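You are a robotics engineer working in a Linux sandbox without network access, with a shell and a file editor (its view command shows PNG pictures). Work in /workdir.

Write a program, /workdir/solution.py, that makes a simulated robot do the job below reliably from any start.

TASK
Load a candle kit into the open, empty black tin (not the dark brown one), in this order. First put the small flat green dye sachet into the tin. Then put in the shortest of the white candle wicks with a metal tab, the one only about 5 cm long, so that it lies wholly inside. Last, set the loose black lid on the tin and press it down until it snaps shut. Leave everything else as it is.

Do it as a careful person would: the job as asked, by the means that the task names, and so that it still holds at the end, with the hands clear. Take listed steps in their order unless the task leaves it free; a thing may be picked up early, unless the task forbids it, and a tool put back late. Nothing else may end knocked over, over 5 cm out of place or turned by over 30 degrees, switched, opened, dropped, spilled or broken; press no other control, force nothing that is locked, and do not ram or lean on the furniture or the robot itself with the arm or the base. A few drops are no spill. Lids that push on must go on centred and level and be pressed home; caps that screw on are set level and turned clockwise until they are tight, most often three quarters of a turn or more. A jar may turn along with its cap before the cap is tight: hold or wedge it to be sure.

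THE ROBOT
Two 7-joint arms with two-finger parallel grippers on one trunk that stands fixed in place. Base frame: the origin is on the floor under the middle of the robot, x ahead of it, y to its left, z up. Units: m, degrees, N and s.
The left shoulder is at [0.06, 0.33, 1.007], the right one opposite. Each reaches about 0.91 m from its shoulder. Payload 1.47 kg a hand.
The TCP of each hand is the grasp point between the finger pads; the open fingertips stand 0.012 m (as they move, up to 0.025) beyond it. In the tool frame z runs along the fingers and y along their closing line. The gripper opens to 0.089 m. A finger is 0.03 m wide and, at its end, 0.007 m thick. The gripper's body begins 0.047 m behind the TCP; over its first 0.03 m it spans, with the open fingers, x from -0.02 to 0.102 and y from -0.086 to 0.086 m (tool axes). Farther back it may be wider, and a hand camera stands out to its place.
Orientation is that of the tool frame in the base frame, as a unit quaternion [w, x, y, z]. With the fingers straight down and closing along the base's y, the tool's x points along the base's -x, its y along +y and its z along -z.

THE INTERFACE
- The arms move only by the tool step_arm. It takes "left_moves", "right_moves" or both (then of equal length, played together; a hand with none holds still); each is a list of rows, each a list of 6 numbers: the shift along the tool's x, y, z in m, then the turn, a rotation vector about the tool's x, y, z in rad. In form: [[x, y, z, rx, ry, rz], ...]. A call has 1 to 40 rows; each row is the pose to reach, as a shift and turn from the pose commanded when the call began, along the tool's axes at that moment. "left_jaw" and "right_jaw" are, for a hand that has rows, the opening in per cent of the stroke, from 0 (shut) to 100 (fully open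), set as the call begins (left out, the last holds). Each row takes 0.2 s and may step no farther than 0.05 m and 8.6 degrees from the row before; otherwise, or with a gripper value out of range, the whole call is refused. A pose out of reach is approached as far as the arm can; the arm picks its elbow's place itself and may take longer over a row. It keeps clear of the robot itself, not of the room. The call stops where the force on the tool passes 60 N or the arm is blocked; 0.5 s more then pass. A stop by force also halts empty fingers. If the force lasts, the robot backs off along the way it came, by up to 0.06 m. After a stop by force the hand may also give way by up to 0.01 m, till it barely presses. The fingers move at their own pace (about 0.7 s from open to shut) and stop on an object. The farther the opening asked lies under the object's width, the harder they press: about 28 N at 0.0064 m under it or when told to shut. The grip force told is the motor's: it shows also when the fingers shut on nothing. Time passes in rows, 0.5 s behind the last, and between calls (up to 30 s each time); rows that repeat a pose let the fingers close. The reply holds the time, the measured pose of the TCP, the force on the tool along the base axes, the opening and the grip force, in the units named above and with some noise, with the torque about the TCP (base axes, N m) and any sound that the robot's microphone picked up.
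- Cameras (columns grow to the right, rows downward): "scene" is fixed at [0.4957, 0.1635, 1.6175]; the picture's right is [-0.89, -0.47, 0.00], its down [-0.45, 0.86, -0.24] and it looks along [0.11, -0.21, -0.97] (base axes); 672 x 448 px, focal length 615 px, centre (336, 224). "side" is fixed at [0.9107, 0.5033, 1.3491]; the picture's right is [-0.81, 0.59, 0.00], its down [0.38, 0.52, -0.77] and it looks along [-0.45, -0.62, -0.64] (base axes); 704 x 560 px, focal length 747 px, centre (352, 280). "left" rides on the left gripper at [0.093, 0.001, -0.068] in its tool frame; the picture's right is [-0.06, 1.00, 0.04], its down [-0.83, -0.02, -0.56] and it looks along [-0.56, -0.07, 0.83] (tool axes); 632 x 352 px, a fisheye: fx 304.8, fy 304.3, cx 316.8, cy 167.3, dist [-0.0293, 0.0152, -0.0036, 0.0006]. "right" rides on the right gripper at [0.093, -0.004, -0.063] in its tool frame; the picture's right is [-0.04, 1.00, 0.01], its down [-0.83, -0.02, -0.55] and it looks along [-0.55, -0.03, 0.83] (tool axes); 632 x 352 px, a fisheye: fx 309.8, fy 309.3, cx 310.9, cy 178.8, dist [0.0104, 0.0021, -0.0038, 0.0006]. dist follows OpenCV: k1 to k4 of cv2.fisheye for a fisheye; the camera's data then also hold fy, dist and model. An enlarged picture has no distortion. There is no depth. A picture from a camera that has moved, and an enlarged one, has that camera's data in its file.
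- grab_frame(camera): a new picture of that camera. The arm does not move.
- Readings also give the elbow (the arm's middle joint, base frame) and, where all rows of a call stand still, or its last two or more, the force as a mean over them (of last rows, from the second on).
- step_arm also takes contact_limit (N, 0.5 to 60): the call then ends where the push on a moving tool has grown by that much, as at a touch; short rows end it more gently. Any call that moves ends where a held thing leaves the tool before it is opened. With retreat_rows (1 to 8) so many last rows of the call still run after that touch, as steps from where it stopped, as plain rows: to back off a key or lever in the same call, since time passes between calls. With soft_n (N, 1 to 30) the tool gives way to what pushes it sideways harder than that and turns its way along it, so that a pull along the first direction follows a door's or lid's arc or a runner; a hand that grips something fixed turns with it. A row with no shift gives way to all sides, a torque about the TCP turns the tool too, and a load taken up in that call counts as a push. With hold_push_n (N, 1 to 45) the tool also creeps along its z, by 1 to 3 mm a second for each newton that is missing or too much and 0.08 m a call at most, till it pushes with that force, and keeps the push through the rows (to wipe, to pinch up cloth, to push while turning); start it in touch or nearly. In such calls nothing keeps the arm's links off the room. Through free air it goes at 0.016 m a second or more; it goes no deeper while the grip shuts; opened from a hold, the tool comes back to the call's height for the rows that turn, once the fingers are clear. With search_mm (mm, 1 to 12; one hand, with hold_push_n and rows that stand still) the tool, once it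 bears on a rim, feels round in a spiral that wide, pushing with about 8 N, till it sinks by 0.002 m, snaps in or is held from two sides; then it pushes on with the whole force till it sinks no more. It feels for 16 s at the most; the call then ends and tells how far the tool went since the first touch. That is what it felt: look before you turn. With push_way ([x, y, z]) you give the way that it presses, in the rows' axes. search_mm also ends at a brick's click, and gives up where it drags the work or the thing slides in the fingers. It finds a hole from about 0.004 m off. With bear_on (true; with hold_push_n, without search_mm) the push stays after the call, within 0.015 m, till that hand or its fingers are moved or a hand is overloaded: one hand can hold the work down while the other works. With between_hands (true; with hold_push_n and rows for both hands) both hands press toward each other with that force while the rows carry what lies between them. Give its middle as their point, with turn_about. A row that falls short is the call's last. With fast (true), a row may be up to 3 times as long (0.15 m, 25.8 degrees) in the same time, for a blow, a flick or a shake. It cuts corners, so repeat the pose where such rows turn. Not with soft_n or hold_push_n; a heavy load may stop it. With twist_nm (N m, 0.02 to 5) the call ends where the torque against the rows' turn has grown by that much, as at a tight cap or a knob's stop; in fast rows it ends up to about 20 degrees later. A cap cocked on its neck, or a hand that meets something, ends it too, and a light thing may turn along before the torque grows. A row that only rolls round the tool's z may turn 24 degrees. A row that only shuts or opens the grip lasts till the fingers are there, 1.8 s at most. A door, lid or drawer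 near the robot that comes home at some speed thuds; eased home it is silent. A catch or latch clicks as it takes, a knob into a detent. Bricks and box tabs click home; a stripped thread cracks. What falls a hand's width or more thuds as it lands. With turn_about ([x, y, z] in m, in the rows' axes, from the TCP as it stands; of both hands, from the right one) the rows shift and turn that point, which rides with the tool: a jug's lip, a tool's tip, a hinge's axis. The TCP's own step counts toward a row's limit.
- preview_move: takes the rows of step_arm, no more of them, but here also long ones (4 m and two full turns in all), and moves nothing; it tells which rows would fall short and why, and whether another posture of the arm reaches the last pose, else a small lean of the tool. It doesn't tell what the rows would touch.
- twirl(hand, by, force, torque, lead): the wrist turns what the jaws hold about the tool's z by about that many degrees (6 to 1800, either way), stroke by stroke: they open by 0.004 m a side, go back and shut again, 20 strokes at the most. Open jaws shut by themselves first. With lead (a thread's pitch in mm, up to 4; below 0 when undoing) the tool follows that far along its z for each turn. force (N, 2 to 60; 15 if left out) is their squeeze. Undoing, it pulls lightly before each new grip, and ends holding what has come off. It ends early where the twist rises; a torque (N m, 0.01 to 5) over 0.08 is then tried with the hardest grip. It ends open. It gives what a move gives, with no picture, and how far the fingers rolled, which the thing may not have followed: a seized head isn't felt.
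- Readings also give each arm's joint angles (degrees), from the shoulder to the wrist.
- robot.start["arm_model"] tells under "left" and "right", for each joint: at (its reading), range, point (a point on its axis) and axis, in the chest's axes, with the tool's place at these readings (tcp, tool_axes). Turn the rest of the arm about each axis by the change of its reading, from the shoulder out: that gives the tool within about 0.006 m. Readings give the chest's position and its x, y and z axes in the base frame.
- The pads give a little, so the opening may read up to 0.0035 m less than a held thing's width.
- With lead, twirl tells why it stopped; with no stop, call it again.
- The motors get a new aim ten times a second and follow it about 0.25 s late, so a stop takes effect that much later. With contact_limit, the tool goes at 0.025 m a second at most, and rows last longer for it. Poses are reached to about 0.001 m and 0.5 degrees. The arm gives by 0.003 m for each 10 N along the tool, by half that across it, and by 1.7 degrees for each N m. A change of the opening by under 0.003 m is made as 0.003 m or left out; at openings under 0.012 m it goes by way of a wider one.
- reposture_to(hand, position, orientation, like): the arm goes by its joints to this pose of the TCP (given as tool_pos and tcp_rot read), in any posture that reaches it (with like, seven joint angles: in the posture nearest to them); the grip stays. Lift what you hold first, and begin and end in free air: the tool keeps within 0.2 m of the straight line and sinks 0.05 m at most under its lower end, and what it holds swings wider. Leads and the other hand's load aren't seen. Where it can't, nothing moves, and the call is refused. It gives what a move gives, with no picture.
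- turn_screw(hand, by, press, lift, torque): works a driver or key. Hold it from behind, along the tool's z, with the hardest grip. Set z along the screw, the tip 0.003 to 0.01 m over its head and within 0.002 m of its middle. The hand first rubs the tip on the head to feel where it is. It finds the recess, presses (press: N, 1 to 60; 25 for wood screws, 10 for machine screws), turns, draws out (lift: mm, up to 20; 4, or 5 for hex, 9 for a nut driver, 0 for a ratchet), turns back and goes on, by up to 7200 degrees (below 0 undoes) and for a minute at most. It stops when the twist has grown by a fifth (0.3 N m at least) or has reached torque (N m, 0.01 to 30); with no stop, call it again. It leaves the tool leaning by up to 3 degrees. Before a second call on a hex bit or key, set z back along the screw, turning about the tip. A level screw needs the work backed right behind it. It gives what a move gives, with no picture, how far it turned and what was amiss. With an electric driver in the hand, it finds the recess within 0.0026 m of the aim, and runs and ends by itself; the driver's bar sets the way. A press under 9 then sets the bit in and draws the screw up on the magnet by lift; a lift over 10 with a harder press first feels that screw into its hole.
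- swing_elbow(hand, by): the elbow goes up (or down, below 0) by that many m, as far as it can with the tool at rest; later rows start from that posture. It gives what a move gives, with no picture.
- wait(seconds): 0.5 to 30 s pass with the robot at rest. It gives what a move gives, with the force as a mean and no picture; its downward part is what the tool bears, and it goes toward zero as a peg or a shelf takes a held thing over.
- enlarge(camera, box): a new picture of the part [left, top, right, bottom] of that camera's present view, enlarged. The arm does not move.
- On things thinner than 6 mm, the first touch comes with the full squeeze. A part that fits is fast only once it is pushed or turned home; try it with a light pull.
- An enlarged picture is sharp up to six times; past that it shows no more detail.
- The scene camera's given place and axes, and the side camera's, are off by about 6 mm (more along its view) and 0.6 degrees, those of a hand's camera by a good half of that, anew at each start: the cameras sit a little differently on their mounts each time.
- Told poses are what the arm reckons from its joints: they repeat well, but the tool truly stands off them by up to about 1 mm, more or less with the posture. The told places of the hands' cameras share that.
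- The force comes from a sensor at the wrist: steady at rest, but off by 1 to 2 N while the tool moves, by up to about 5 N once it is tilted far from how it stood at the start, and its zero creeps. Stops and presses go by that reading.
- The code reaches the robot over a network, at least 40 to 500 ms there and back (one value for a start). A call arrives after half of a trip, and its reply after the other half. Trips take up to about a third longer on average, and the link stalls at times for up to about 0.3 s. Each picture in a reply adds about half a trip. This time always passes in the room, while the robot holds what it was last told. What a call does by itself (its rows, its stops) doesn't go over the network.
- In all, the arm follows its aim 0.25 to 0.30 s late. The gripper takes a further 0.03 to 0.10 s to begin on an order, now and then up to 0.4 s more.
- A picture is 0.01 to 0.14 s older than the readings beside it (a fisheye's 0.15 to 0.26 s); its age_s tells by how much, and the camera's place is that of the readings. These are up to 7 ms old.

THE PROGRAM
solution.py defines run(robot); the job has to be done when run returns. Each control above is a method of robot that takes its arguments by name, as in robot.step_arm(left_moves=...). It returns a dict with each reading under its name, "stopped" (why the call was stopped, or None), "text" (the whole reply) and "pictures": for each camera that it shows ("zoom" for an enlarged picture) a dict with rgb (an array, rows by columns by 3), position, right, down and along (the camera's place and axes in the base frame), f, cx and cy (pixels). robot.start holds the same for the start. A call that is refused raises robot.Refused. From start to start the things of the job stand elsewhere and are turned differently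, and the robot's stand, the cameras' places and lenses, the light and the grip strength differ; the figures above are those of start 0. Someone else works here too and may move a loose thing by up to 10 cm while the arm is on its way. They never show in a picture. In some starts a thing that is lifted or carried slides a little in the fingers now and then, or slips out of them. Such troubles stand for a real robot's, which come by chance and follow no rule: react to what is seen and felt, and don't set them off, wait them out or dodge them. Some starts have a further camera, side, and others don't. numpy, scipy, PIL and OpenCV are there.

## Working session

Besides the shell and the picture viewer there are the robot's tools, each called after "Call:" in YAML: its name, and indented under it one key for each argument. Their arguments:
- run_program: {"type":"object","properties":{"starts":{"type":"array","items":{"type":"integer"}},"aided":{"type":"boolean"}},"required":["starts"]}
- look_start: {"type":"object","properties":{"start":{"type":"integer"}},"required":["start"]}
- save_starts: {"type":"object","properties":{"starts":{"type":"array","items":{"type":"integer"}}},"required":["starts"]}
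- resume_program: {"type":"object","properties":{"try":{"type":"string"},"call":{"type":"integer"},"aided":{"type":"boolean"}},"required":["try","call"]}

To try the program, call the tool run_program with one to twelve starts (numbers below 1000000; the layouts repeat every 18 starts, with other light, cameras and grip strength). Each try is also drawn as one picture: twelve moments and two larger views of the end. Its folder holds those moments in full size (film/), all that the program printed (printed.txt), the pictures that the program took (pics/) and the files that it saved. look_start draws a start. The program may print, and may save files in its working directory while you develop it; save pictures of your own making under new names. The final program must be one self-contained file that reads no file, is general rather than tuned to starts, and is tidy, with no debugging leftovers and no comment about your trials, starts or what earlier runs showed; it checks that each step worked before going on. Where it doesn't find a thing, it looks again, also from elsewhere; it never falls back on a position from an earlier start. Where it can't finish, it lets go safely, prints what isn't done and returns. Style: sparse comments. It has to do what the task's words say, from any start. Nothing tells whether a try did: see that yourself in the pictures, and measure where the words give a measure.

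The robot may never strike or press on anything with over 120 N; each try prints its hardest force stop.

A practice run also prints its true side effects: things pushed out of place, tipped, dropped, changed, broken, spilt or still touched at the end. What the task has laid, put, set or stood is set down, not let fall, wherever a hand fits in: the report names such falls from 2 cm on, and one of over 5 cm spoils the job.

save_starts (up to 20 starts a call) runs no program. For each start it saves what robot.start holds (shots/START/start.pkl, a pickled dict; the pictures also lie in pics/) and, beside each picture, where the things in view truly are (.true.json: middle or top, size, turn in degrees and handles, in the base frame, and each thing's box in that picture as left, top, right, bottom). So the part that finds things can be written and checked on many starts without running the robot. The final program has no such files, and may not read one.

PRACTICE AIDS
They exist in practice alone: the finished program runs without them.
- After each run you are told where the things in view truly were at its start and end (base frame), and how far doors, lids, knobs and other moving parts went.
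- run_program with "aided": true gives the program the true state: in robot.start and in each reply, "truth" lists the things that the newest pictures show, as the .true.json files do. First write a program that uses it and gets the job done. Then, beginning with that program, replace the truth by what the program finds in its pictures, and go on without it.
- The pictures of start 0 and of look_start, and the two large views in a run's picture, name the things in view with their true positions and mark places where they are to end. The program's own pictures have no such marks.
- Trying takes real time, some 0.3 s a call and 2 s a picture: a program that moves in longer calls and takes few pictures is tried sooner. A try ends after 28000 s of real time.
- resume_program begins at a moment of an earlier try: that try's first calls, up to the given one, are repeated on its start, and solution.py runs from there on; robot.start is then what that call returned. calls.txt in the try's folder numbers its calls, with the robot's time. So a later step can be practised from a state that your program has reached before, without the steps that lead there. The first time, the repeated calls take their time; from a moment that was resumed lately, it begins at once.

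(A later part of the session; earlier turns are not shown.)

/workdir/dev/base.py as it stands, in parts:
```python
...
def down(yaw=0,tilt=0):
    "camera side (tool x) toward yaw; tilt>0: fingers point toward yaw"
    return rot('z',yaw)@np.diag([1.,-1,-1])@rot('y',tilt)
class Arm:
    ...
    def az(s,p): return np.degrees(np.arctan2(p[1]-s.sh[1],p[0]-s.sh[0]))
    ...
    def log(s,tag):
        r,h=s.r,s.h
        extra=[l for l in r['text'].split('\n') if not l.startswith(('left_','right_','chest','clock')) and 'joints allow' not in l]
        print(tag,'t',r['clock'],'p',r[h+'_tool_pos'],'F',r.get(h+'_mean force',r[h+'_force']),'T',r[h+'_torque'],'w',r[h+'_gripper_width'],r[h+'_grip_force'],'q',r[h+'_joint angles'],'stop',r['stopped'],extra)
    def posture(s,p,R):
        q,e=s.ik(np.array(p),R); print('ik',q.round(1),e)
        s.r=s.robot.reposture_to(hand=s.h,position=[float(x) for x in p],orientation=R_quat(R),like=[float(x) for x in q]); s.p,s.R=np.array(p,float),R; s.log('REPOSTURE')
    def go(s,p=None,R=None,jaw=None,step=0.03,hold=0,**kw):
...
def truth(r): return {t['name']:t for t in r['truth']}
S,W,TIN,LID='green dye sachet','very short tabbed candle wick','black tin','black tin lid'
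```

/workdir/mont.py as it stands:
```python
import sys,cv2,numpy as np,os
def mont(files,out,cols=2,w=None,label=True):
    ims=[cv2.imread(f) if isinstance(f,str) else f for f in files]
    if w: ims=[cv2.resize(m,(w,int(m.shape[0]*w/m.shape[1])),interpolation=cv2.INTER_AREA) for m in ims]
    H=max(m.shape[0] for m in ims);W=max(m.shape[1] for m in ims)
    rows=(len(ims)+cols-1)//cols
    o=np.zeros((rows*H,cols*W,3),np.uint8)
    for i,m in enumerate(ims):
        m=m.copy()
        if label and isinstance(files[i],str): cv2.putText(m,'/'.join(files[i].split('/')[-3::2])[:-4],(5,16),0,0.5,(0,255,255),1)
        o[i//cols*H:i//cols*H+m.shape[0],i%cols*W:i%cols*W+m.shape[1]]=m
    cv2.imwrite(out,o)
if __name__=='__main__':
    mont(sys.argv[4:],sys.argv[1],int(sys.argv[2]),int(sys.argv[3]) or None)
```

View /tmp/a.png

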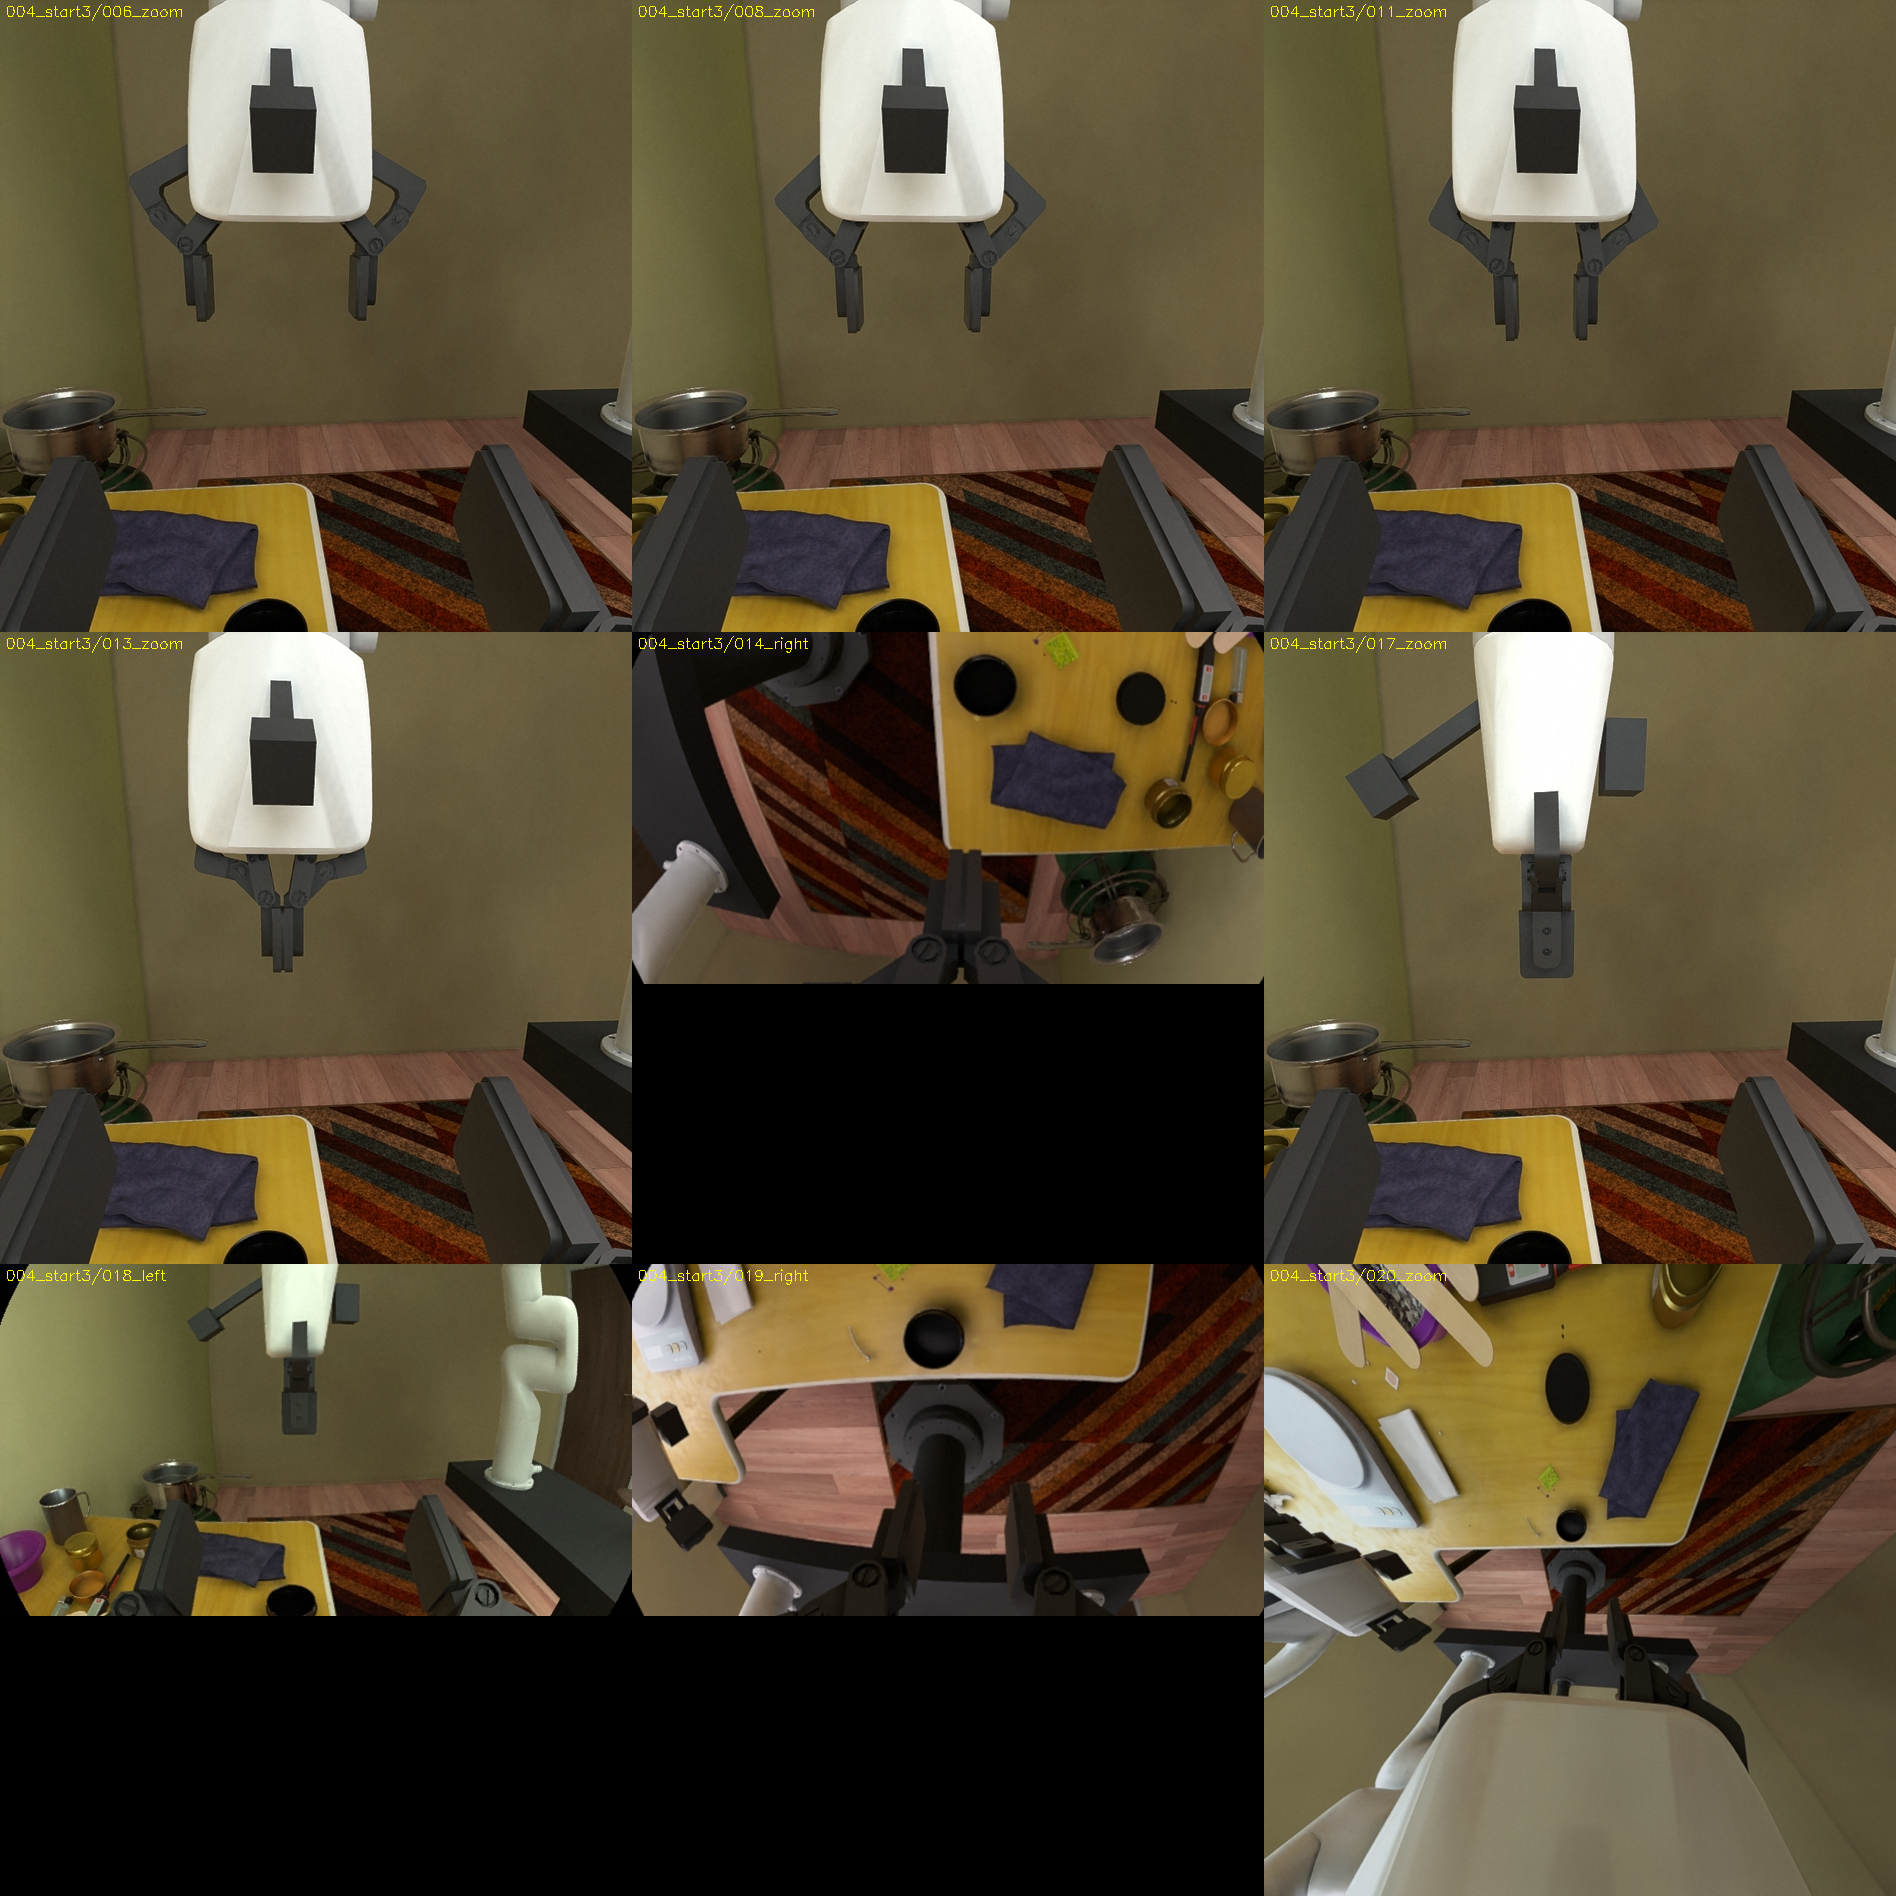

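```bash
cd /workdir; python3 - <<'E'
s=open('dev/base.py').read()
s=s.replace("'stop',r['stopped'],extra)","[e[:150] for e in extra])").replace("'q',r[h+'_joint angles'],","")
s+='''
def ext(w): return float(np.interp(w,[0,.0129,.0269,.036,.0448,.0619,.0759,.0889],[.0241,.0248,.0248,.0244,.0235,.0204,.0169,.0121]))
def pc(w): return float(np.clip(w/0.0889*100,0,100))
def wrap(a,period): return (a+period/2)%period-period/2
def show(robot,*names,box=(216,150,416,350)):
    r=robot.enlarge(camera='right',box=list(box)); T=truth(r)
    for n in names: print('    ',T.get(n))
    return T
'''
open('dev/base.py','w').write(s)
E
cat dev/base.py > solution.py; cat >> solution.py <<'E'
def run(robot):
    T=truth(robot.start); z0,zt=T[TIN]['foot_top_z']
    a=Arm(robot,'right'); b=Arm(robot,'left')
    b.go([0.42,0.33,1.0])
    tin=np.array(T[TIN]['centre'])
    c=np.array(T[S]['centre']); w=T[S]['size'][1]
    yaw=a.az(c)+wrap(T[S]['yaw']-a.az(c),180)
    a.posture([c[0],c[1],z0+0.2],down(yaw))
    a.go([c[0],c[1],z0+0.032],jaw=pc(w+0.008),hold=2)
    a.go([c[0],c[1],z0+0.015],step=0.001,contact_limit=2)
    zc=a.p[2]
    show(robot,S)
    a.go([c[0],c[1],zc+0.0005])
    a.go(jaw=pc(w-0.002),hold=4)
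    show(robot,S)
    a.go([c[0],c[1],zc+0.045],step=0.01)
    show(robot,S)
    a.go([tin[0],tin[1],zc+0.045],step=0.02,hold=2)
    show(robot,S,TIN)
    a.go([tin[0],tin[1],zc+0.002],step=0.002,contact_limit=3)
    show(robot,S,TIN)
    a.go(jaw=pc(w+0.0015),hold=4)
    show(robot,S,TIN)
    a.go([tin[0],tin[1],zc+0.06],step=0.005)
    show(robot,S,TIN)
    c=np.array(T[W]['centre'])
    yaw=a.az(c)+wrap(T[W]['yaw']-a.az(c),180)
    a.go([c[0],c[1],zc+0.06],down(yaw),jaw=pc(0.03))
    a.go([c[0],c[1],zc+0.001],step=0.01,hold=2)
    show(robot,W)
    a.go(jaw=0,hold=5)
    show(robot,W)
    a.go([c[0],c[1],zc+0.05],step=0.01)
    show(robot,W)
    a.go([tin[0],tin[1],zc+0.05],step=0.02,hold=2)
    a.go([tin[0],tin[1],zc+0.002],step=0.002,contact_limit=3)
    show(robot,W,S,TIN)
    a.go(jaw=pc(0.02),hold=4)
    a.go([tin[0],tin[1],zc+0.07],step=0.005)
    show(robot,W,S,TIN)
    c=np.array(T[LID]['centre']); D=T[LID]['size'][1]
    tilt=15; R=down(a.az(c),tilt)
    off=R@np.array([-0.008,0,ext(D)]); low=(R@np.array([-0.015,0,ext(D)]))[2]
    g=np.array([c[0]-off[0],c[1]-off[1],z0+0.0015-low])
    a.go(g+[0,0,0.07],R,jaw=pc(D+0.014))
    a.go(g,step=0.01,hold=2)
    show(robot,LID)
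    a.go(jaw=pc(D-0.006),hold=5)
    show(robot,LID)
    a.go(g+[0,0,0.045],step=0.01)
    t=show(robot,LID)
    d=tin-t[LID]['centre']; d[2]=0
    a.go(a.p+d,step=0.02,hold=2)
    show(robot,LID,TIN)
    a.go(a.p+[0,0,-0.025],step=0.001,contact_limit=5)
    show(robot,LID,TIN)
    a.go(jaw=pc(D+0.014),hold=4)
    a.go(a.p+[0,0,0.05])
    t=show(robot,LID,TIN)
    a.go([tin[0],tin[1],zt+0.045],down(a.az(tin)),jaw=pc(0.02),hold=3)
    a.go(a.p+[0,0,-0.025],step=0.001,contact_limit=5)
    for f in (10,20,30,45):
        a.go(hold=8,hold_push_n=f)
        show(robot,LID,TIN)
    a.go(a.p+[0,0,0.06])
    show(robot,LID,TIN,W,S,box=(216,80,416,280))
E
```

```text
(no output)
```

Call:
run_program:
  starts: [3]
  aided: true

```text
start 3: the program ran to its end; ended at 100 s after 57 calls; force stops 1, the hardest at 139 N; side effects: tin black was pushed out of place; picture: runs/005_start3/film.png
truly, at the start (base frame, m): green dye sachet middle [0.645, -0.024, 0.692], turned -54.0 degrees; black tin middle [0.565, -0.063, 0.708], turned 107.0 degrees; very short tabbed candle wick middle [0.559, 0.025, 0.694], turned 28.0 degrees; scale unit key middle [0.595, 0.299, 0.712], slid to -0.0 (shut 0.0, open 0.001); scale tare key middle [0.595, 0.318, 0.712], slid to -0.0 (shut 0.0, open 0.001); white paper serviette middle [0.674, 0.207, 0.693], its own corners [[0.606, 0.229, 0.691], [0.613, 0.236, 0.692], [0.73, 0.249, 0.692], [0.721, 0.254, 0.692]], 53% lying open; scale power key middle [0.596, 0.337, 0.712], slid to -0.0 (shut 0.0, open 0.001); dark blue rag middle [0.663, -0.182, 0.697], its own corners [[0.574, -0.135, 0.693], [0.616, -0.115, 0.694], [0.752, -0.177, 0.693], [0.725, -0.136, 0.693]], 55% lying open; white kitchen scale middle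 [0.669, 0.35, 0.707], turned -91.0 degrees; wick sticker middle [0.769, 0.192, 0.691], turned -136.0 degrees; wooden craft stick middle [0.815, 0.08, 0.745], turned -130.0 degrees; wooden craft stick middle [0.828, 0.155, 0.749], turned -141.0 degrees; wooden craft stick middle [0.837, 0.127, 0.747], turned 145.0 degrees; black tin lid middle [0.746, -0.065, 0.696], turned -123.0 degrees; purple wax bowl middle [0.84, 0.109, 0.719], turned -18.0 degrees; wooden craft stick middle [0.861, 0.08, 0.748], turned -134.0 degrees
truly, at the end (base frame, m): green dye sachet middle [0.645, -0.024, 0.692], turned -54.0 degrees; black tin middle [0.561, 0.018, 0.713], turned -156.0 degrees; very short tabbed candle wick middle [0.554, 0.025, 0.694], turned 33.0 degrees; black tin lid middle [0.568, -0.07, 0.696], turned -123.0 degrees; dark blue rag middle [0.663, -0.182, 0.697], its own corners [[0.574, -0.135, 0.693], [0.616, -0.115, 0.694], [0.752, -0.177, 0.693], [0.725, -0.136, 0.693]], 55% lying open; thermometer unit key middle [0.832, -0.046, 0.704], slid to -0.0 (shut 0.0, open 0.001); thermometer power key middle [0.829, -0.012, 0.704], slid to -0.0 (shut 0.0, open 0.001); probe thermometer middle [0.834, -0.062, 0.697], turned 121.0 degrees; probe sheath middle [0.838, -0.119, 0.697], turned 96.0 degrees; wooden craft stick middle [0.815, 0.08, 0.745], turned -130.0 degrees; waxy gold tin middle [0.821, -0.195, 0.71], turned -92.0 degrees; white paper serviette middle [0.674, 0.207, 0.693], its own corners [[0.606, 0.229, 0.691], [0.613, 0.236, 0.692], [0.73, 0.249, 0.692], [0.721, 0.254, 0.692]], 53% lying open; copper tin lid middle [0.872, -0.074, 0.698], turned -87.0 degrees; purple wax bowl middle [0.84, 0.109, 0.719], turned -18.0 degrees; wooden craft stick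 middle [0.861, 0.08, 0.748], turned -134.0 degrees; wooden craft stick middle [0.837, 0.127, 0.747], turned 145.0 degrees
truly, parts that move: scale unit key slides from 0 (shut) to 1 (open) mm: -0 at the start, -0 to -0 on the way, -0 at the end; scale tare key slides from 0 (shut) to 1 (open) mm: -0 at the start, -0 to -0 on the way, -0 at the end; scale power key slides from 0 (shut) to 1 (open) mm: -0 at the start, -0 to -0 on the way, -0 at the end; thermometer power key slides from 0 (shut) to 1 (open) mm: -0 at the start, -0 to -0 on the way, -0 at the end; thermometer unit key slides from 0 (shut) to 1 (open) mm: -0 at the start, -0 to -0 on the way, -0 at the end
': 'black tin', 'centre': [0.561, 0.018, 0.713], 'size': [0.061, 0.061, 0.034], 'yaw': -156.0, 'tilt': 13, 'foot_top_z': [0.688, 0.739]}
GO [ 0.5652 -0.0627  0.7268] None {'hold_push_n': 20} t 92.0 p [0.5657, -0.0624, 0.7266] F [-8.57, -4.47, 19.0] T [-0.24, 0.18, 0.0] w 0.0206 1.4 ['stops so far: 1, the hardest at 139 N']
     {'name': 'black tin lid', 'centre': [0.569, -0.069, 0.696], 'size': [0.064, 0.063, 0.011], 'yaw': -123.0, 'tilt': 0, 'foot_top_z': [0.691, 0.702]}
     {'name': 'black tin', 'centre': [0.561, 0.018, 0.713], 'size': [0.061, 0.061, 0.034], 'yaw': -156.0, 'tilt': 13, 'foot_top_z': [0.688, 0.739]}
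GO [ 0.5657 -0.0624  0.7266] None {'hold_push_n': 30} t 95.1 p [0.5675, -0.0611, 0.7265] F [-11.18, -6.02, 28.86] T [-0.29, 0.33, -0.01] w 0.0171 2.2 ['stops so far: 1, the hardest at 139 N']
     {'name': 'black tin lid', 'centre': [0.569, -0.069, 0.696], 'size': [0.064, 0.063, 0.011], 'yaw': -123.0, 'tilt': 0, 'foot_top_z': [0.691, 0.702]}
     {'name': 'black tin', 'centre': [0.561, 0.018, 0.713], 'size': [0.061, 0.061, 0.034], 'yaw': -156.0, 'tilt': 13, 'foot_top_z': [0.688, 0.739]}
GO [ 0.5675 -0.0611  0.7265] None {'hold_push_n': 45} t 98.0 p [0.5678, -0.0612, 0.7262] F [-17.61, -9.73, 43.94] T [-0.43, 0.54, -0.01] w 0.0185 4.9 ['stops so far: 1, the hardest at 139 N']
     {'name': 'black tin lid', 'centre': [0.569, -0.069, 0.696], 'size': [0.064, 0.063, 0.011], 'yaw': -123.0, 'tilt': 0, 'foot_top_z': [0.691, 0.702]}
     {'name': 'black tin', 'centre': [0.561, 0.018, 0.713], 'size': [0.061, 0.061, 0.034], 'yaw': -156.0, 'tilt': 13, 'foot_top_z': [0.688, 0.739]}
GO [ 0.5678 -0.0612  0.7862] None {} t 99.7 p [0.565, -0.0627, 0.761] F [-0.2, 0.3, 0.2] T [-0.05, -0.01, 0.0] w 0.0203 0.1 ['stops so far: 1, the hardest at 139 N', 'stopped in row 3 (right hand): the held thing left the tool; the commanded pose is now the measured one']
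     {'name': 'black tin lid', 'centre': [0.568, -0.07, 0.696], 'size': [0.064, 0.063, 0.011], 'yaw': -123.0, 'tilt': 0, 'foot_top_z': [0.691, 0.702]}
     {'name': 'black tin', 'centre': [0.561, 0.018, 0.713], 'size': [0.061, 0.061, 0.034], 'yaw': -156.0, 'tilt': 13, 'foot_top_z': [0.688, 0.739]}
     {'name': 'very short tabbed candle wick', 'centre': [0.554, 0.025, 0.694], 'size': [0.046, 0.012, 0.011], 'yaw': 33.0, 'tilt': 6, 'foot_top_z': [0.686, 0.702]}
     {'name': 'green dye sachet', 'centre': [0.645, -0.024, 0.692], 'size': [0.032, 0.028, 0.002], 'yaw': -54.0, 'tilt': 0, 'foot_top_z': [0.691, 0.693]}
```

```bash
cd /workdir; cat > dev/pr.sh <<'E'
sed "s/the force on the tool changed.*//; s/{'name': //; s/'size': \[[^]]*\], //; s/'centre': //; s/'stops so far[^']*'//" $1/printed.txt | cut -c1-260
E
bash dev/pr.sh runs/005_start3 | head -52; P=runs/005_start3/pics; python3 mont.py /tmp/a.png 5 320 $(ls $P/*.png | grep -v 000_ | head -20)
```

```text
GO [0.42 0.33 1.  ] None {} t 2.5 p [0.42, 0.3297, 0.9997] F [0.1, -0.1, -0.1] T [0.01, 0.03, -0.01] w 0.0889 0.2 []
ik [27.6 42.5 -0.  68.4 -0.  69.1 81.6] 4.599320924114636e-11
REPOSTURE t 8.0 p [0.6449, -0.0238, 0.8909] F [0.0, 0.0, 0.0] T [0.0, -0.01, 0.0] w 0.0889 0.2 []
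GO [ 0.645 -0.024  0.723] 40.49493813273341 {} t 10.4 p [0.6444, -0.0242, 0.7228] F [-0.06, 0.55, -0.05] T [0.0, -0.02, 0.0] w 0.036 0.0 []
GO [ 0.645 -0.024  0.706] None {'contact_limit': 2} t 13.4 p [0.6449, -0.024, 0.7153] F [-0.6, 0.2, 0.5] T [-0.05, -0.07, 0.01] w 0.036 0.2 ["stopped in row 11 (right hand): 
     'green dye sachet', [0.645, -0.024, 0.692], 'yaw': -54.0, 'tilt': 0, 'foot_top_z': [0.691, 0.693]}
GO [ 0.645  -0.024   0.7158] None {} t 14.8 p [0.645, -0.024, 0.7153] F [-0.5, 0.0, 0.3] T [-0.01, -0.06, 0.01] w 0.036 0.1 []
GO [ 0.645  -0.024   0.7158] 29.24634420697413 {} t 16.8 p [0.6454, -0.0238, 0.7174] F [-0.06, -0.06, 2.43] T [0.01, -0.05, 0.0] w 0.0259 0.2 []
     'green dye sachet', [0.645, -0.023, 0.692], 'yaw': -54.0, 'tilt': 0, 'foot_top_z': [0.691, 0.693]}
GO [ 0.645  -0.024   0.7603] None {} t 19.0 p [0.6454, -0.024, 0.7601] F [-0.4, 0.4, -0.4] T [-0.07, -0.06, 0.0] w 0.0259 0.0 []
     'green dye sachet', [0.645, -0.024, 0.692], 'yaw': -54.0, 'tilt': 0, 'foot_top_z': [0.691, 0.693]}
GO [ 0.565  -0.063   0.7603] None {} t 21.6 p [0.5648, -0.063, 0.7603] F [-0.22, 0.22, 0.0] T [-0.04, 0.01, 0.0] w 0.0259 0.0 []
     'green dye sachet', [0.645, -0.024, 0.692], 'yaw': -54.0, 'tilt': 0, 'foot_top_z': [0.691, 0.693]}
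     'black tin', [0.565, -0.063, 0.708], 'yaw': 107.0, 'tilt': 0, 'foot_top_z': [0.691, 0.725]}
GO [ 0.565  -0.063   0.7173] None {'contact_limit': 3} t 25.2 p [0.5655, -0.0626, 0.7419] F [-0.1, 0.3, 0.6] T [-0.08, 0.0, 0.0] w 0.0259 0.2 ["stopped in row 12 (right hand): 
     'green dye sachet', [0.645, -0.024, 0.692], 'yaw': -54.0, 'tilt': 0, 'foot_top_z': [0.691, 0.693]}
     'black tin', [0.565, -0.063, 0.708], 'yaw': 107.0, 'tilt': 0, 'foot_top_z': [0.691, 0.725]}
GO [ 0.5655 -0.0626  0.7419] 33.18335208098988 {} t 27.4 p [0.5649, -0.0631, 0.7419] F [0.06, 0.12, -0.11] T [-0.01, 0.01, 0.01] w 0.0283 0.2 []
     'green dye sachet', [0.645, -0.024, 0.692], 'yaw': -54.0, 'tilt': 0, 'foot_top_z': [0.691, 0.693]}
     'black tin', [0.565, -0.063, 0.708], 'yaw': 106.0, 'tilt': 0, 'foot_top_z': [0.691, 0.725]}
GO [ 0.565  -0.063   0.7753] None {} t 30.2 p [0.5645, -0.0639, 0.7752] F [0.1, 0.6, -0.1] T [-0.1, 0.01, 0.0] w 0.0283 0.1 []
     'green dye sachet', [0.645, -0.024, 0.692], 'yaw': -54.0, 'tilt': 0, 'foot_top_z': [0.691, 0.693]}
     'black tin', [0.564, -0.064, 0.741], 'yaw': 106.0, 'tilt': 0, 'foot_top_z': [0.724, 0.758]}
GO [0.559  0.025  0.7753] 33.74578177727784 {} t 33.5 p [0.5584, 0.024, 0.7752] F [-0.2, 0.3, 0.0] T [-0.04, -0.03, 0.0] w 0.0283 0.1 []
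GO [0.559  0.025  0.7163] None {} t 36.0 p [0.5679, 0.0314, 0.7466] F [-6.92, -4.36, 41.32] T [-0.24, 0.15, 0.0] w 0.0301 1.9 []
     'very short tabbed candle wick', [0.561, 0.027, 0.694], 'yaw': 29.0, 'tilt': 6, 'foot_top_z': [0.686, 0.702]}
GO [0.559  0.025  0.7163] 0 {} t 37.5 p [0.5634, 0.0259, 0.728] F [-2.79, -2.43, 36.01] T [-0.07, -0.01, 0.01] w 0.0 21.9 [, 'stopped in row 1 (right hand): the force on the tool passed its limit at 139 N (the readings are from after the stop); the commanded p
     'very short tabbed candle wick', [0.561, 0.027, 0.694], 'yaw': 28.0, 'tilt': 6, 'foot_top_z': [0.686, 0.702]}
GO [0.559  0.025  0.7653] None {} t 39.2 p [0.5596, 0.0264, 0.7506] F [-0.1, 0.4, -0.2] T [-0.07, -0.02, 0.0] w 0.0 20.9 [, 'stopped in row 3 (right hand): the held thing left the tool; the commanded pose is now the measured one']
     'very short tabbed candle wick', [0.558, 0.026, 0.694], 'yaw': 29.0, 'tilt': 6, 'foot_top_z': [0.686, 0.702]}
GO [ 0.565  -0.063   0.7653] None {} t 41.8 p [0.5645, -0.0634, 0.7653] F [-0.42, 0.08, 0.19] T [-0.03, -0.03, 0.0] w 0.0 21.5 []
GO [ 0.565  -0.063   0.7173] None {'contact_limit': 3} t 47.6 p [0.5647, -0.0626, 0.7174] F [-0.2, -0.1, 0.3] T [0.02, -0.05, 0.01] w 0.0 21.0 []
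     'very short tabbed candle wick', [0.554, 0.025, 0.694], 'yaw': 33.0, 'tilt': 6, 'foot_top_z': [0.686, 0.702]}
     'green dye sachet', [0.645, -0.024, 0.692], 'yaw': -54.0, 'tilt': 0, 'foot_top_z': [0.691, 0.693]}
     'black tin', [0.561, 0.018, 0.713], 'yaw': -156.0, 'tilt': 13, 'foot_top_z': [0.688, 0.739]}
GO [ 0.5647 -0.0626  0.7174] 22.49718785151856 {} t 50.3 p [0.5647, -0.0626, 0.7176] F [-0.25, -0.05, 0.19] T [0.02, -0.06, 0.01] w 0.0199 0.0 []
GO [ 0.565  -0.063   0.7853] None {} t 53.9 p [0.5645, -0.0633, 0.7855] F [-0.3, 0.8, 0.0] T [-0.12, -0.04, 0.0] w 0.0199 0.1 []
     'very short tabbed candle wick', [0.554, 0.025, 0.694], 'yaw': 33.0, 'tilt': 6, 'foot_top_z': [0.686, 0.702]}
     'green dye sachet', [0.645, -0.024, 0.692], 'yaw': -54.0, 'tilt': 0, 'foot_top_z': [0.691, 0.693]}
     'black tin', [0.561, 0.018, 0.713], 'yaw': -156.0, 'tilt': 13, 'foot_top_z': [0.688, 0.739]}
GO [ 0.7483 -0.0641  0.7858] 86.61417322834644 {} t 56.5 p [0.7485, -0.0644, 0.7864] F [0.1, 0.4, 0.5] T [-0.07, 0.01, 0.02] w 0.0766 0.1 []
GO [ 0.7483 -0.0641  0.7158] None {} t 59.3 p [0.7481, -0.0649, 0.7165] F [-0.12, 0.39, 0.07] T [-0.05, -0.04, 0.02] w 0.0766 0.1 []
     'black tin lid', [0.746, -0.065, 0.696], 'yaw': -123.0, 'tilt': 0, 'foot_top_z': [0.691, 0.702]}
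GO [ 0.7483 -0.0641  0.7158] 64.1169853768279 {} t 61.9 p [0.7481, -0.0649, 0.7168] F [-0.23, 0.37, 0.22] T [-0.08, -0.06, 0.01] w 0.064 27.5 []
     'black tin lid', [0.746, -0.066, 0.696], 'yaw': -123.0, 'tilt': 0, 'foot_top_z': [0.691, 0.702]}
GO [ 0.7483 -0.0641  0.7608] None {} t 64.1 p [0.748, -0.0646, 0.7609] F [0.1, 0.4, 0.3] T [-0.08, 0.01, 0.01] w 0.064 27.0 []
     'black tin lid', [0.746, -0.065, 0.742], 'yaw': -123.0, 'tilt': 0, 'foot_top_z': [0.736, 0.747]}
GO [ 0.5673 -0.0621  0.7608] None {} t 67.7 p [0.5673, -0.0626, 0.7613] F [-0.29, 0.36, 0.08] T [-0.09, -0.05, 0.0] w 0.064 27.1 []
     'black tin lid', [0.565, -0.063, 0.741], 'yaw': -123.0, 'tilt': 0, 'foot_top_z': [0.735, 0.747]}
     'black tin', [0.561, 0.018, 0.713], 'yaw': -156.0, 'tilt': 13, 'foot_top_z': [0.688, 0.739]}
GO [ 0.5673 -0.0621  0.7358] None {'contact_limit': 5} t 74.2 p [0.5675, -0.0626, 0.7364] F [-0.1, 0.5, 0.3] T [-0.1, -0.02, 0.01] w 0.064 27.1 []
     'black tin lid', [0.565, -0.063, 0.716], 'yaw': -123.0, 'tilt': 0, 'foot_top_z': [0.711, 0.722]}
```

View /tmp/a.png

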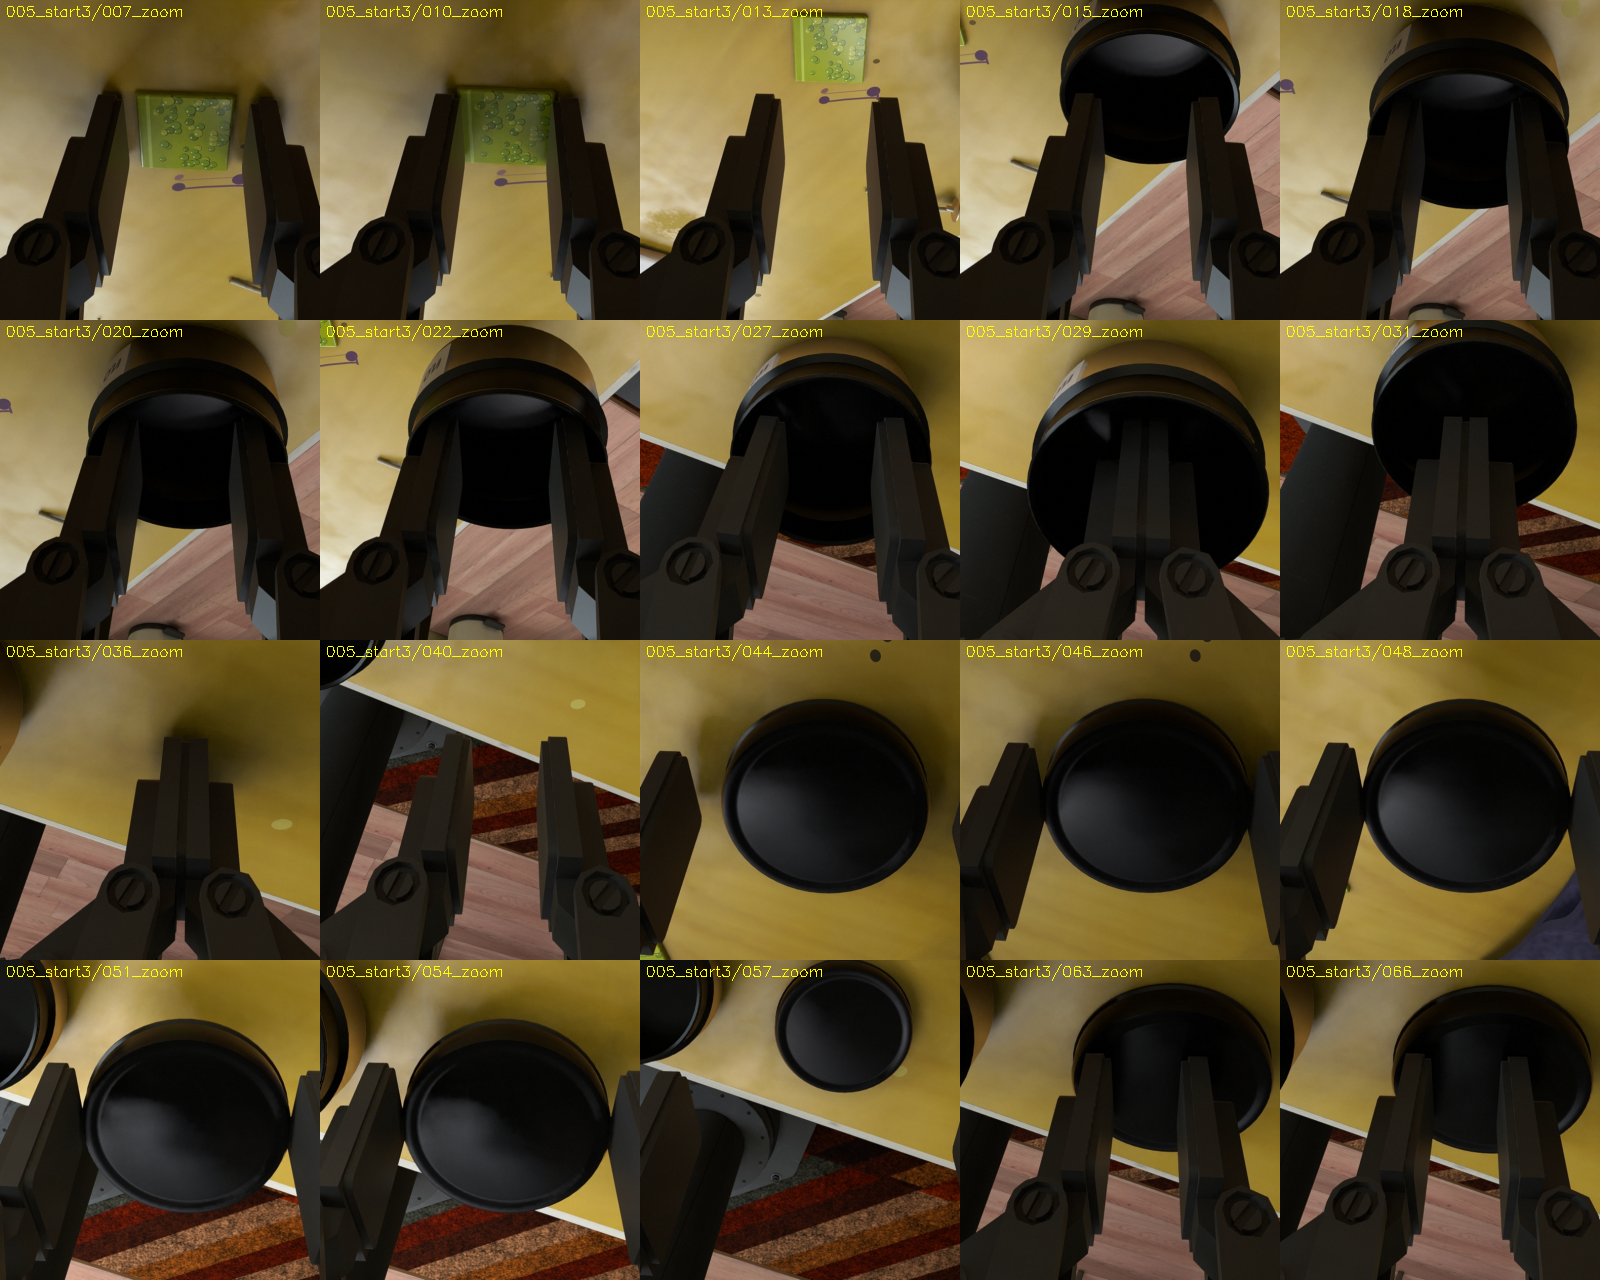

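```bash
cd /workdir; cat dev/base.py > solution.py; cat >> solution.py <<'E'
def run(robot):
    T=truth(robot.start); z0,zt=T[TIN]['foot_top_z']
    a=Arm(robot,'right'); b=Arm(robot,'left')
    b.go([0.42,0.33,1.0])
    c=np.array(T[S]['centre'])
    yaw=a.az(c)+wrap(T[S]['yaw']-a.az(c),180)
    a.posture([c[0],c[1],z0+0.2],down(yaw))
    for pre,sq in ((0,.002),(0.001,.002),(0.002,.002),(0.002,0.006),(-0.001,0.003)):
        c=np.array(T[S]['centre']); w=T[S]['size'][1]
        yaw=a.az(c)+wrap(T[S]['yaw']-a.az(c),180)
        print('=====',pre,sq)
        a.go([c[0],c[1],z0+0.032],down(yaw),jaw=pc(w+0.008),hold=2)
        a.go([c[0],c[1],z0+0.015],step=0.001,contact_limit=2)
        zc=a.p[2]
        a.go([c[0],c[1],zc-pre],hold=2)
        if pre==0: show(robot,box=(280,190,385,295))
        a.go(jaw=pc(w-sq),hold=4)
        show(robot,S,box=(280,190,385,295))
        a.go([c[0],c[1],zc+0.012],step=0.003,hold=2)
        show(robot,S,box=(280,190,385,295))
        a.go([c[0],c[1],zc+0.003],step=0.002,contact_limit=3)
        a.go(jaw=pc(w+0.008),hold=2)
        T=show(robot,S)
E
```

```text
(no output)
```

Call:
run_program:
  starts: [3]
  aided: true

```text
start 3: the program ran to its end; ended at 82 s after 53 calls; force stops 0; side effects: the hand isn't clear of dye sachet; picture: runs/006_start3/film.png
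truly, at the start (base frame, m): green dye sachet middle [0.645, -0.024, 0.692], turned -54.0 degrees; black tin middle [0.565, -0.063, 0.708], turned 107.0 degrees; very short tabbed candle wick middle [0.559, 0.025, 0.694], turned 28.0 degrees; scale unit key middle [0.595, 0.299, 0.712], slid to -0.0 (shut 0.0, open 0.001); scale tare key middle [0.595, 0.318, 0.712], slid to -0.0 (shut 0.0, open 0.001); white paper serviette middle [0.674, 0.207, 0.693], its own corners [[0.606, 0.229, 0.691], [0.613, 0.236, 0.692], [0.73, 0.249, 0.692], [0.721, 0.254, 0.692]], 53% lying open; scale power key middle [0.596, 0.337, 0.712], slid to -0.0 (shut 0.0, open 0.001); dark blue rag middle [0.663, -0.182, 0.697], its own corners [[0.574, -0.135, 0.693], [0.616, -0.115, 0.694], [0.752, -0.177, 0.693], [0.725, -0.136, 0.693]], 55% lying open; white kitchen scale middle [0.669, 0.35, 0.707], turned -91.0 degrees; wick sticker middle [0.769, 0.192, 0.691], turned -136.0 degrees; wooden craft stick middle [0.815, 0.08, 0.745], turned -130.0 degrees; wooden craft stick middle [0.828, 0.155, 0.749], turned -141.0 degrees; wooden craft stick middle [0.837, 0.127, 0.747], turned 145.0 degrees; black tin lid middle [0.746, -0.065, 0.696], turned -123.0 degrees; purple wax bowl middle [0.84, 0.109, 0.719], turned -18.0 degrees; wooden craft stick middle [0.861, 0.08, 0.748], turned -134.0 degrees
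truly, at the end (base frame, m): green dye sachet middle [0.643, -0.023, 0.692], turned -54.0 degrees; black tin middle [0.565, -0.063, 0.708], turned 107.0 degrees; very short tabbed candle wick middle [0.559, 0.025, 0.694], turned 28.0 degrees; black tin lid middle [0.746, -0.065, 0.696], turned -123.0 degrees; wax crumb middle [0.6, 0.109, 0.691], turned 9.0 degrees; dark blue rag middle [0.663, -0.182, 0.697], its own corners [[0.574, -0.135, 0.693], [0.616, -0.115, 0.694], [0.752, -0.177, 0.693], [0.725, -0.136, 0.693]], 55% lying open; thermometer power key middle [0.829, -0.012, 0.704], slid to -0.0 (shut 0.0, open 0.001); probe thermometer middle [0.834, -0.062, 0.697], turned 121.0 degrees; thermometer unit key middle [0.832, -0.046, 0.704], slid to -0.0 (shut 0.0, open 0.001); wooden craft stick middle [0.815, 0.08, 0.745], turned -130.0 degrees; probe sheath middle [0.838, -0.119, 0.697], turned 96.0 degrees; white paper serviette middle [0.674, 0.207, 0.693], its own corners [[0.606, 0.229, 0.691], [0.613, 0.236, 0.692], [0.73, 0.249, 0.692], [0.721, 0.254, 0.692]], 53% lying open; copper tin lid middle [0.872, -0.074, 0.698], turned -87.0 degrees; purple wax bowl middle [0.84, 0.109, 0.719], turned -18.0 degrees; wooden craft stick middle [0.861, 0.08, 0.748], turned -134.0 degrees; wooden craft stick middle [0.837, 0.127, 0.747], turned 145.0 degrees
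truly, parts that move: scale unit key slides from 0 (shut) to 1 (open) mm: -0 at the start, -0 to -0 on the way, -0 at the end; scale tare key slides from 0 (shut) to 1 (open) mm: -0 at the start, -0 to -0 on the way, -0 at the end; scale power key slides from 0 (shut) to 1 (open) mm: -0 at the start, -0 to -0 on the way, -0 at the end; thermometer power key slides from 0 (shut) to 1 (open) mm: -0 at the start, -0 to -0 on the way, -0 at the end; thermometer unit key slides from 0 (shut) to 1 (open) mm: -0 at the start, -0 to -0 on the way, -0 at the end
 {'name': 'green dye sachet', 'centre': [0.646, -0.021, 0.692], 'size': [0.032, 0.028, 0.002], 'yaw': -54.0, 'tilt': 0, 'foot_top_z': [0.691, 0.693]}
GO [ 0.645  -0.022   0.7273] None {} t 63.8 p [0.645, -0.0221, 0.7273] F [-0.32, 0.58, 0.24] T [-0.1, -0.03, 0.0] w 0.0217 0.0 []
     {'name': 'green dye sachet', 'centre': [0.644, -0.022, 0.692], 'size': [0.032, 0.028, 0.002], 'yaw': -54.0, 'tilt': 0, 'foot_top_z': [0.691, 0.693]}
GO [ 0.645  -0.022   0.7183] None {'contact_limit': 3} t 66.0 p [0.6447, -0.0222, 0.7182] F [-0.3, 0.6, 0.2] T [-0.1, -0.04, 0.01] w 0.0217 0.0 []
GO [ 0.6447 -0.0222  0.7182] 40.49493813273341 {} t 67.6 p [0.6446, -0.0222, 0.7182] F [-0.31, 0.64, 0.16] T [-0.1, -0.05, 0.01] w 0.0357 0.1 []
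     {'name': 'green dye sachet', 'centre': [0.644, -0.022, 0.692], 'size': [0.032, 0.028, 0.002], 'yaw': -54.0, 'tilt': 0, 'foot_top_z': [0.691, 0.693]}
===== -0.001 0.003
GO [ 0.644 -0.022  0.723] 40.49493813273341 {} t 69.4 p [0.6447, -0.0221, 0.7233] F [-0.42, 0.33, 0.13] T [-0.1, -0.04, 0.0] w 0.0357 0.1 []
GO [ 0.644 -0.022  0.706] None {'contact_limit': 2} t 72.5 p [0.6447, -0.022, 0.7155] F [-0.4, 0.4, 0.8] T [-0.09, -0.01, 0.01] w 0.0357 0.4 ["stopped in row 11 (right hand): the force on the tool changed by as much as was asked; the commanded pose now lies on the row's line, as far along as "]
GO [ 0.644  -0.022   0.7165] None {} t 73.9 p [0.6432, -0.0215, 0.7163] F [-0.19, 0.48, 0.16] T [-0.07, -0.01, 0.0] w 0.0357 0.0 []
GO [ 0.644  -0.022   0.7165] 28.1214848143982 {} t 75.9 p [0.6437, -0.0213, 0.7177] F [0.04, 0.35, 2.01] T [-0.05, 0.02, 0.01] w 0.0248 0.0 []
     {'name': 'green dye sachet', 'centre': [0.644, -0.022, 0.692], 'size': [0.032, 0.028, 0.002], 'yaw': -54.0, 'tilt': 1, 'foot_top_z': [0.691, 0.693]}
GO [ 0.644  -0.022   0.7275] None {} t 78.3 p [0.6434, -0.0215, 0.7268] F [0.03, 0.53, 0.13] T [-0.11, -0.01, -0.01] w 0.0248 0.0 []
     {'name': 'green dye sachet', 'centre': [0.643, -0.023, 0.692], 'size': [0.032, 0.028, 0.002], 'yaw': -54.0, 'tilt': 0, 'foot_top_z': [0.691, 0.693]}
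GO [ 0.644  -0.022   0.7185] None {'contact_limit': 3} t 80.4 p [0.6431, -0.0215, 0.7186] F [-0.4, 0.7, 0.4] T [-0.11, -0.05, 0.01] w 0.0248 0.1 []
GO [ 0.6431 -0.0215  0.7186] 40.49493813273341 {} t 82.0 p [0.6431, -0.0215, 0.7188] F [-0.43, 0.64, 0.37] T [-0.11, -0.06, 0.01] w 0.0357 0.1 []
     {'name': 'green dye sachet', 'centre': [0.643, -0.023, 0.692], 'size': [0.032, 0.028, 0.002], 'yaw': -54.0, 'tilt': 0, 'foot_top_z': [0.691, 0.693]}
```

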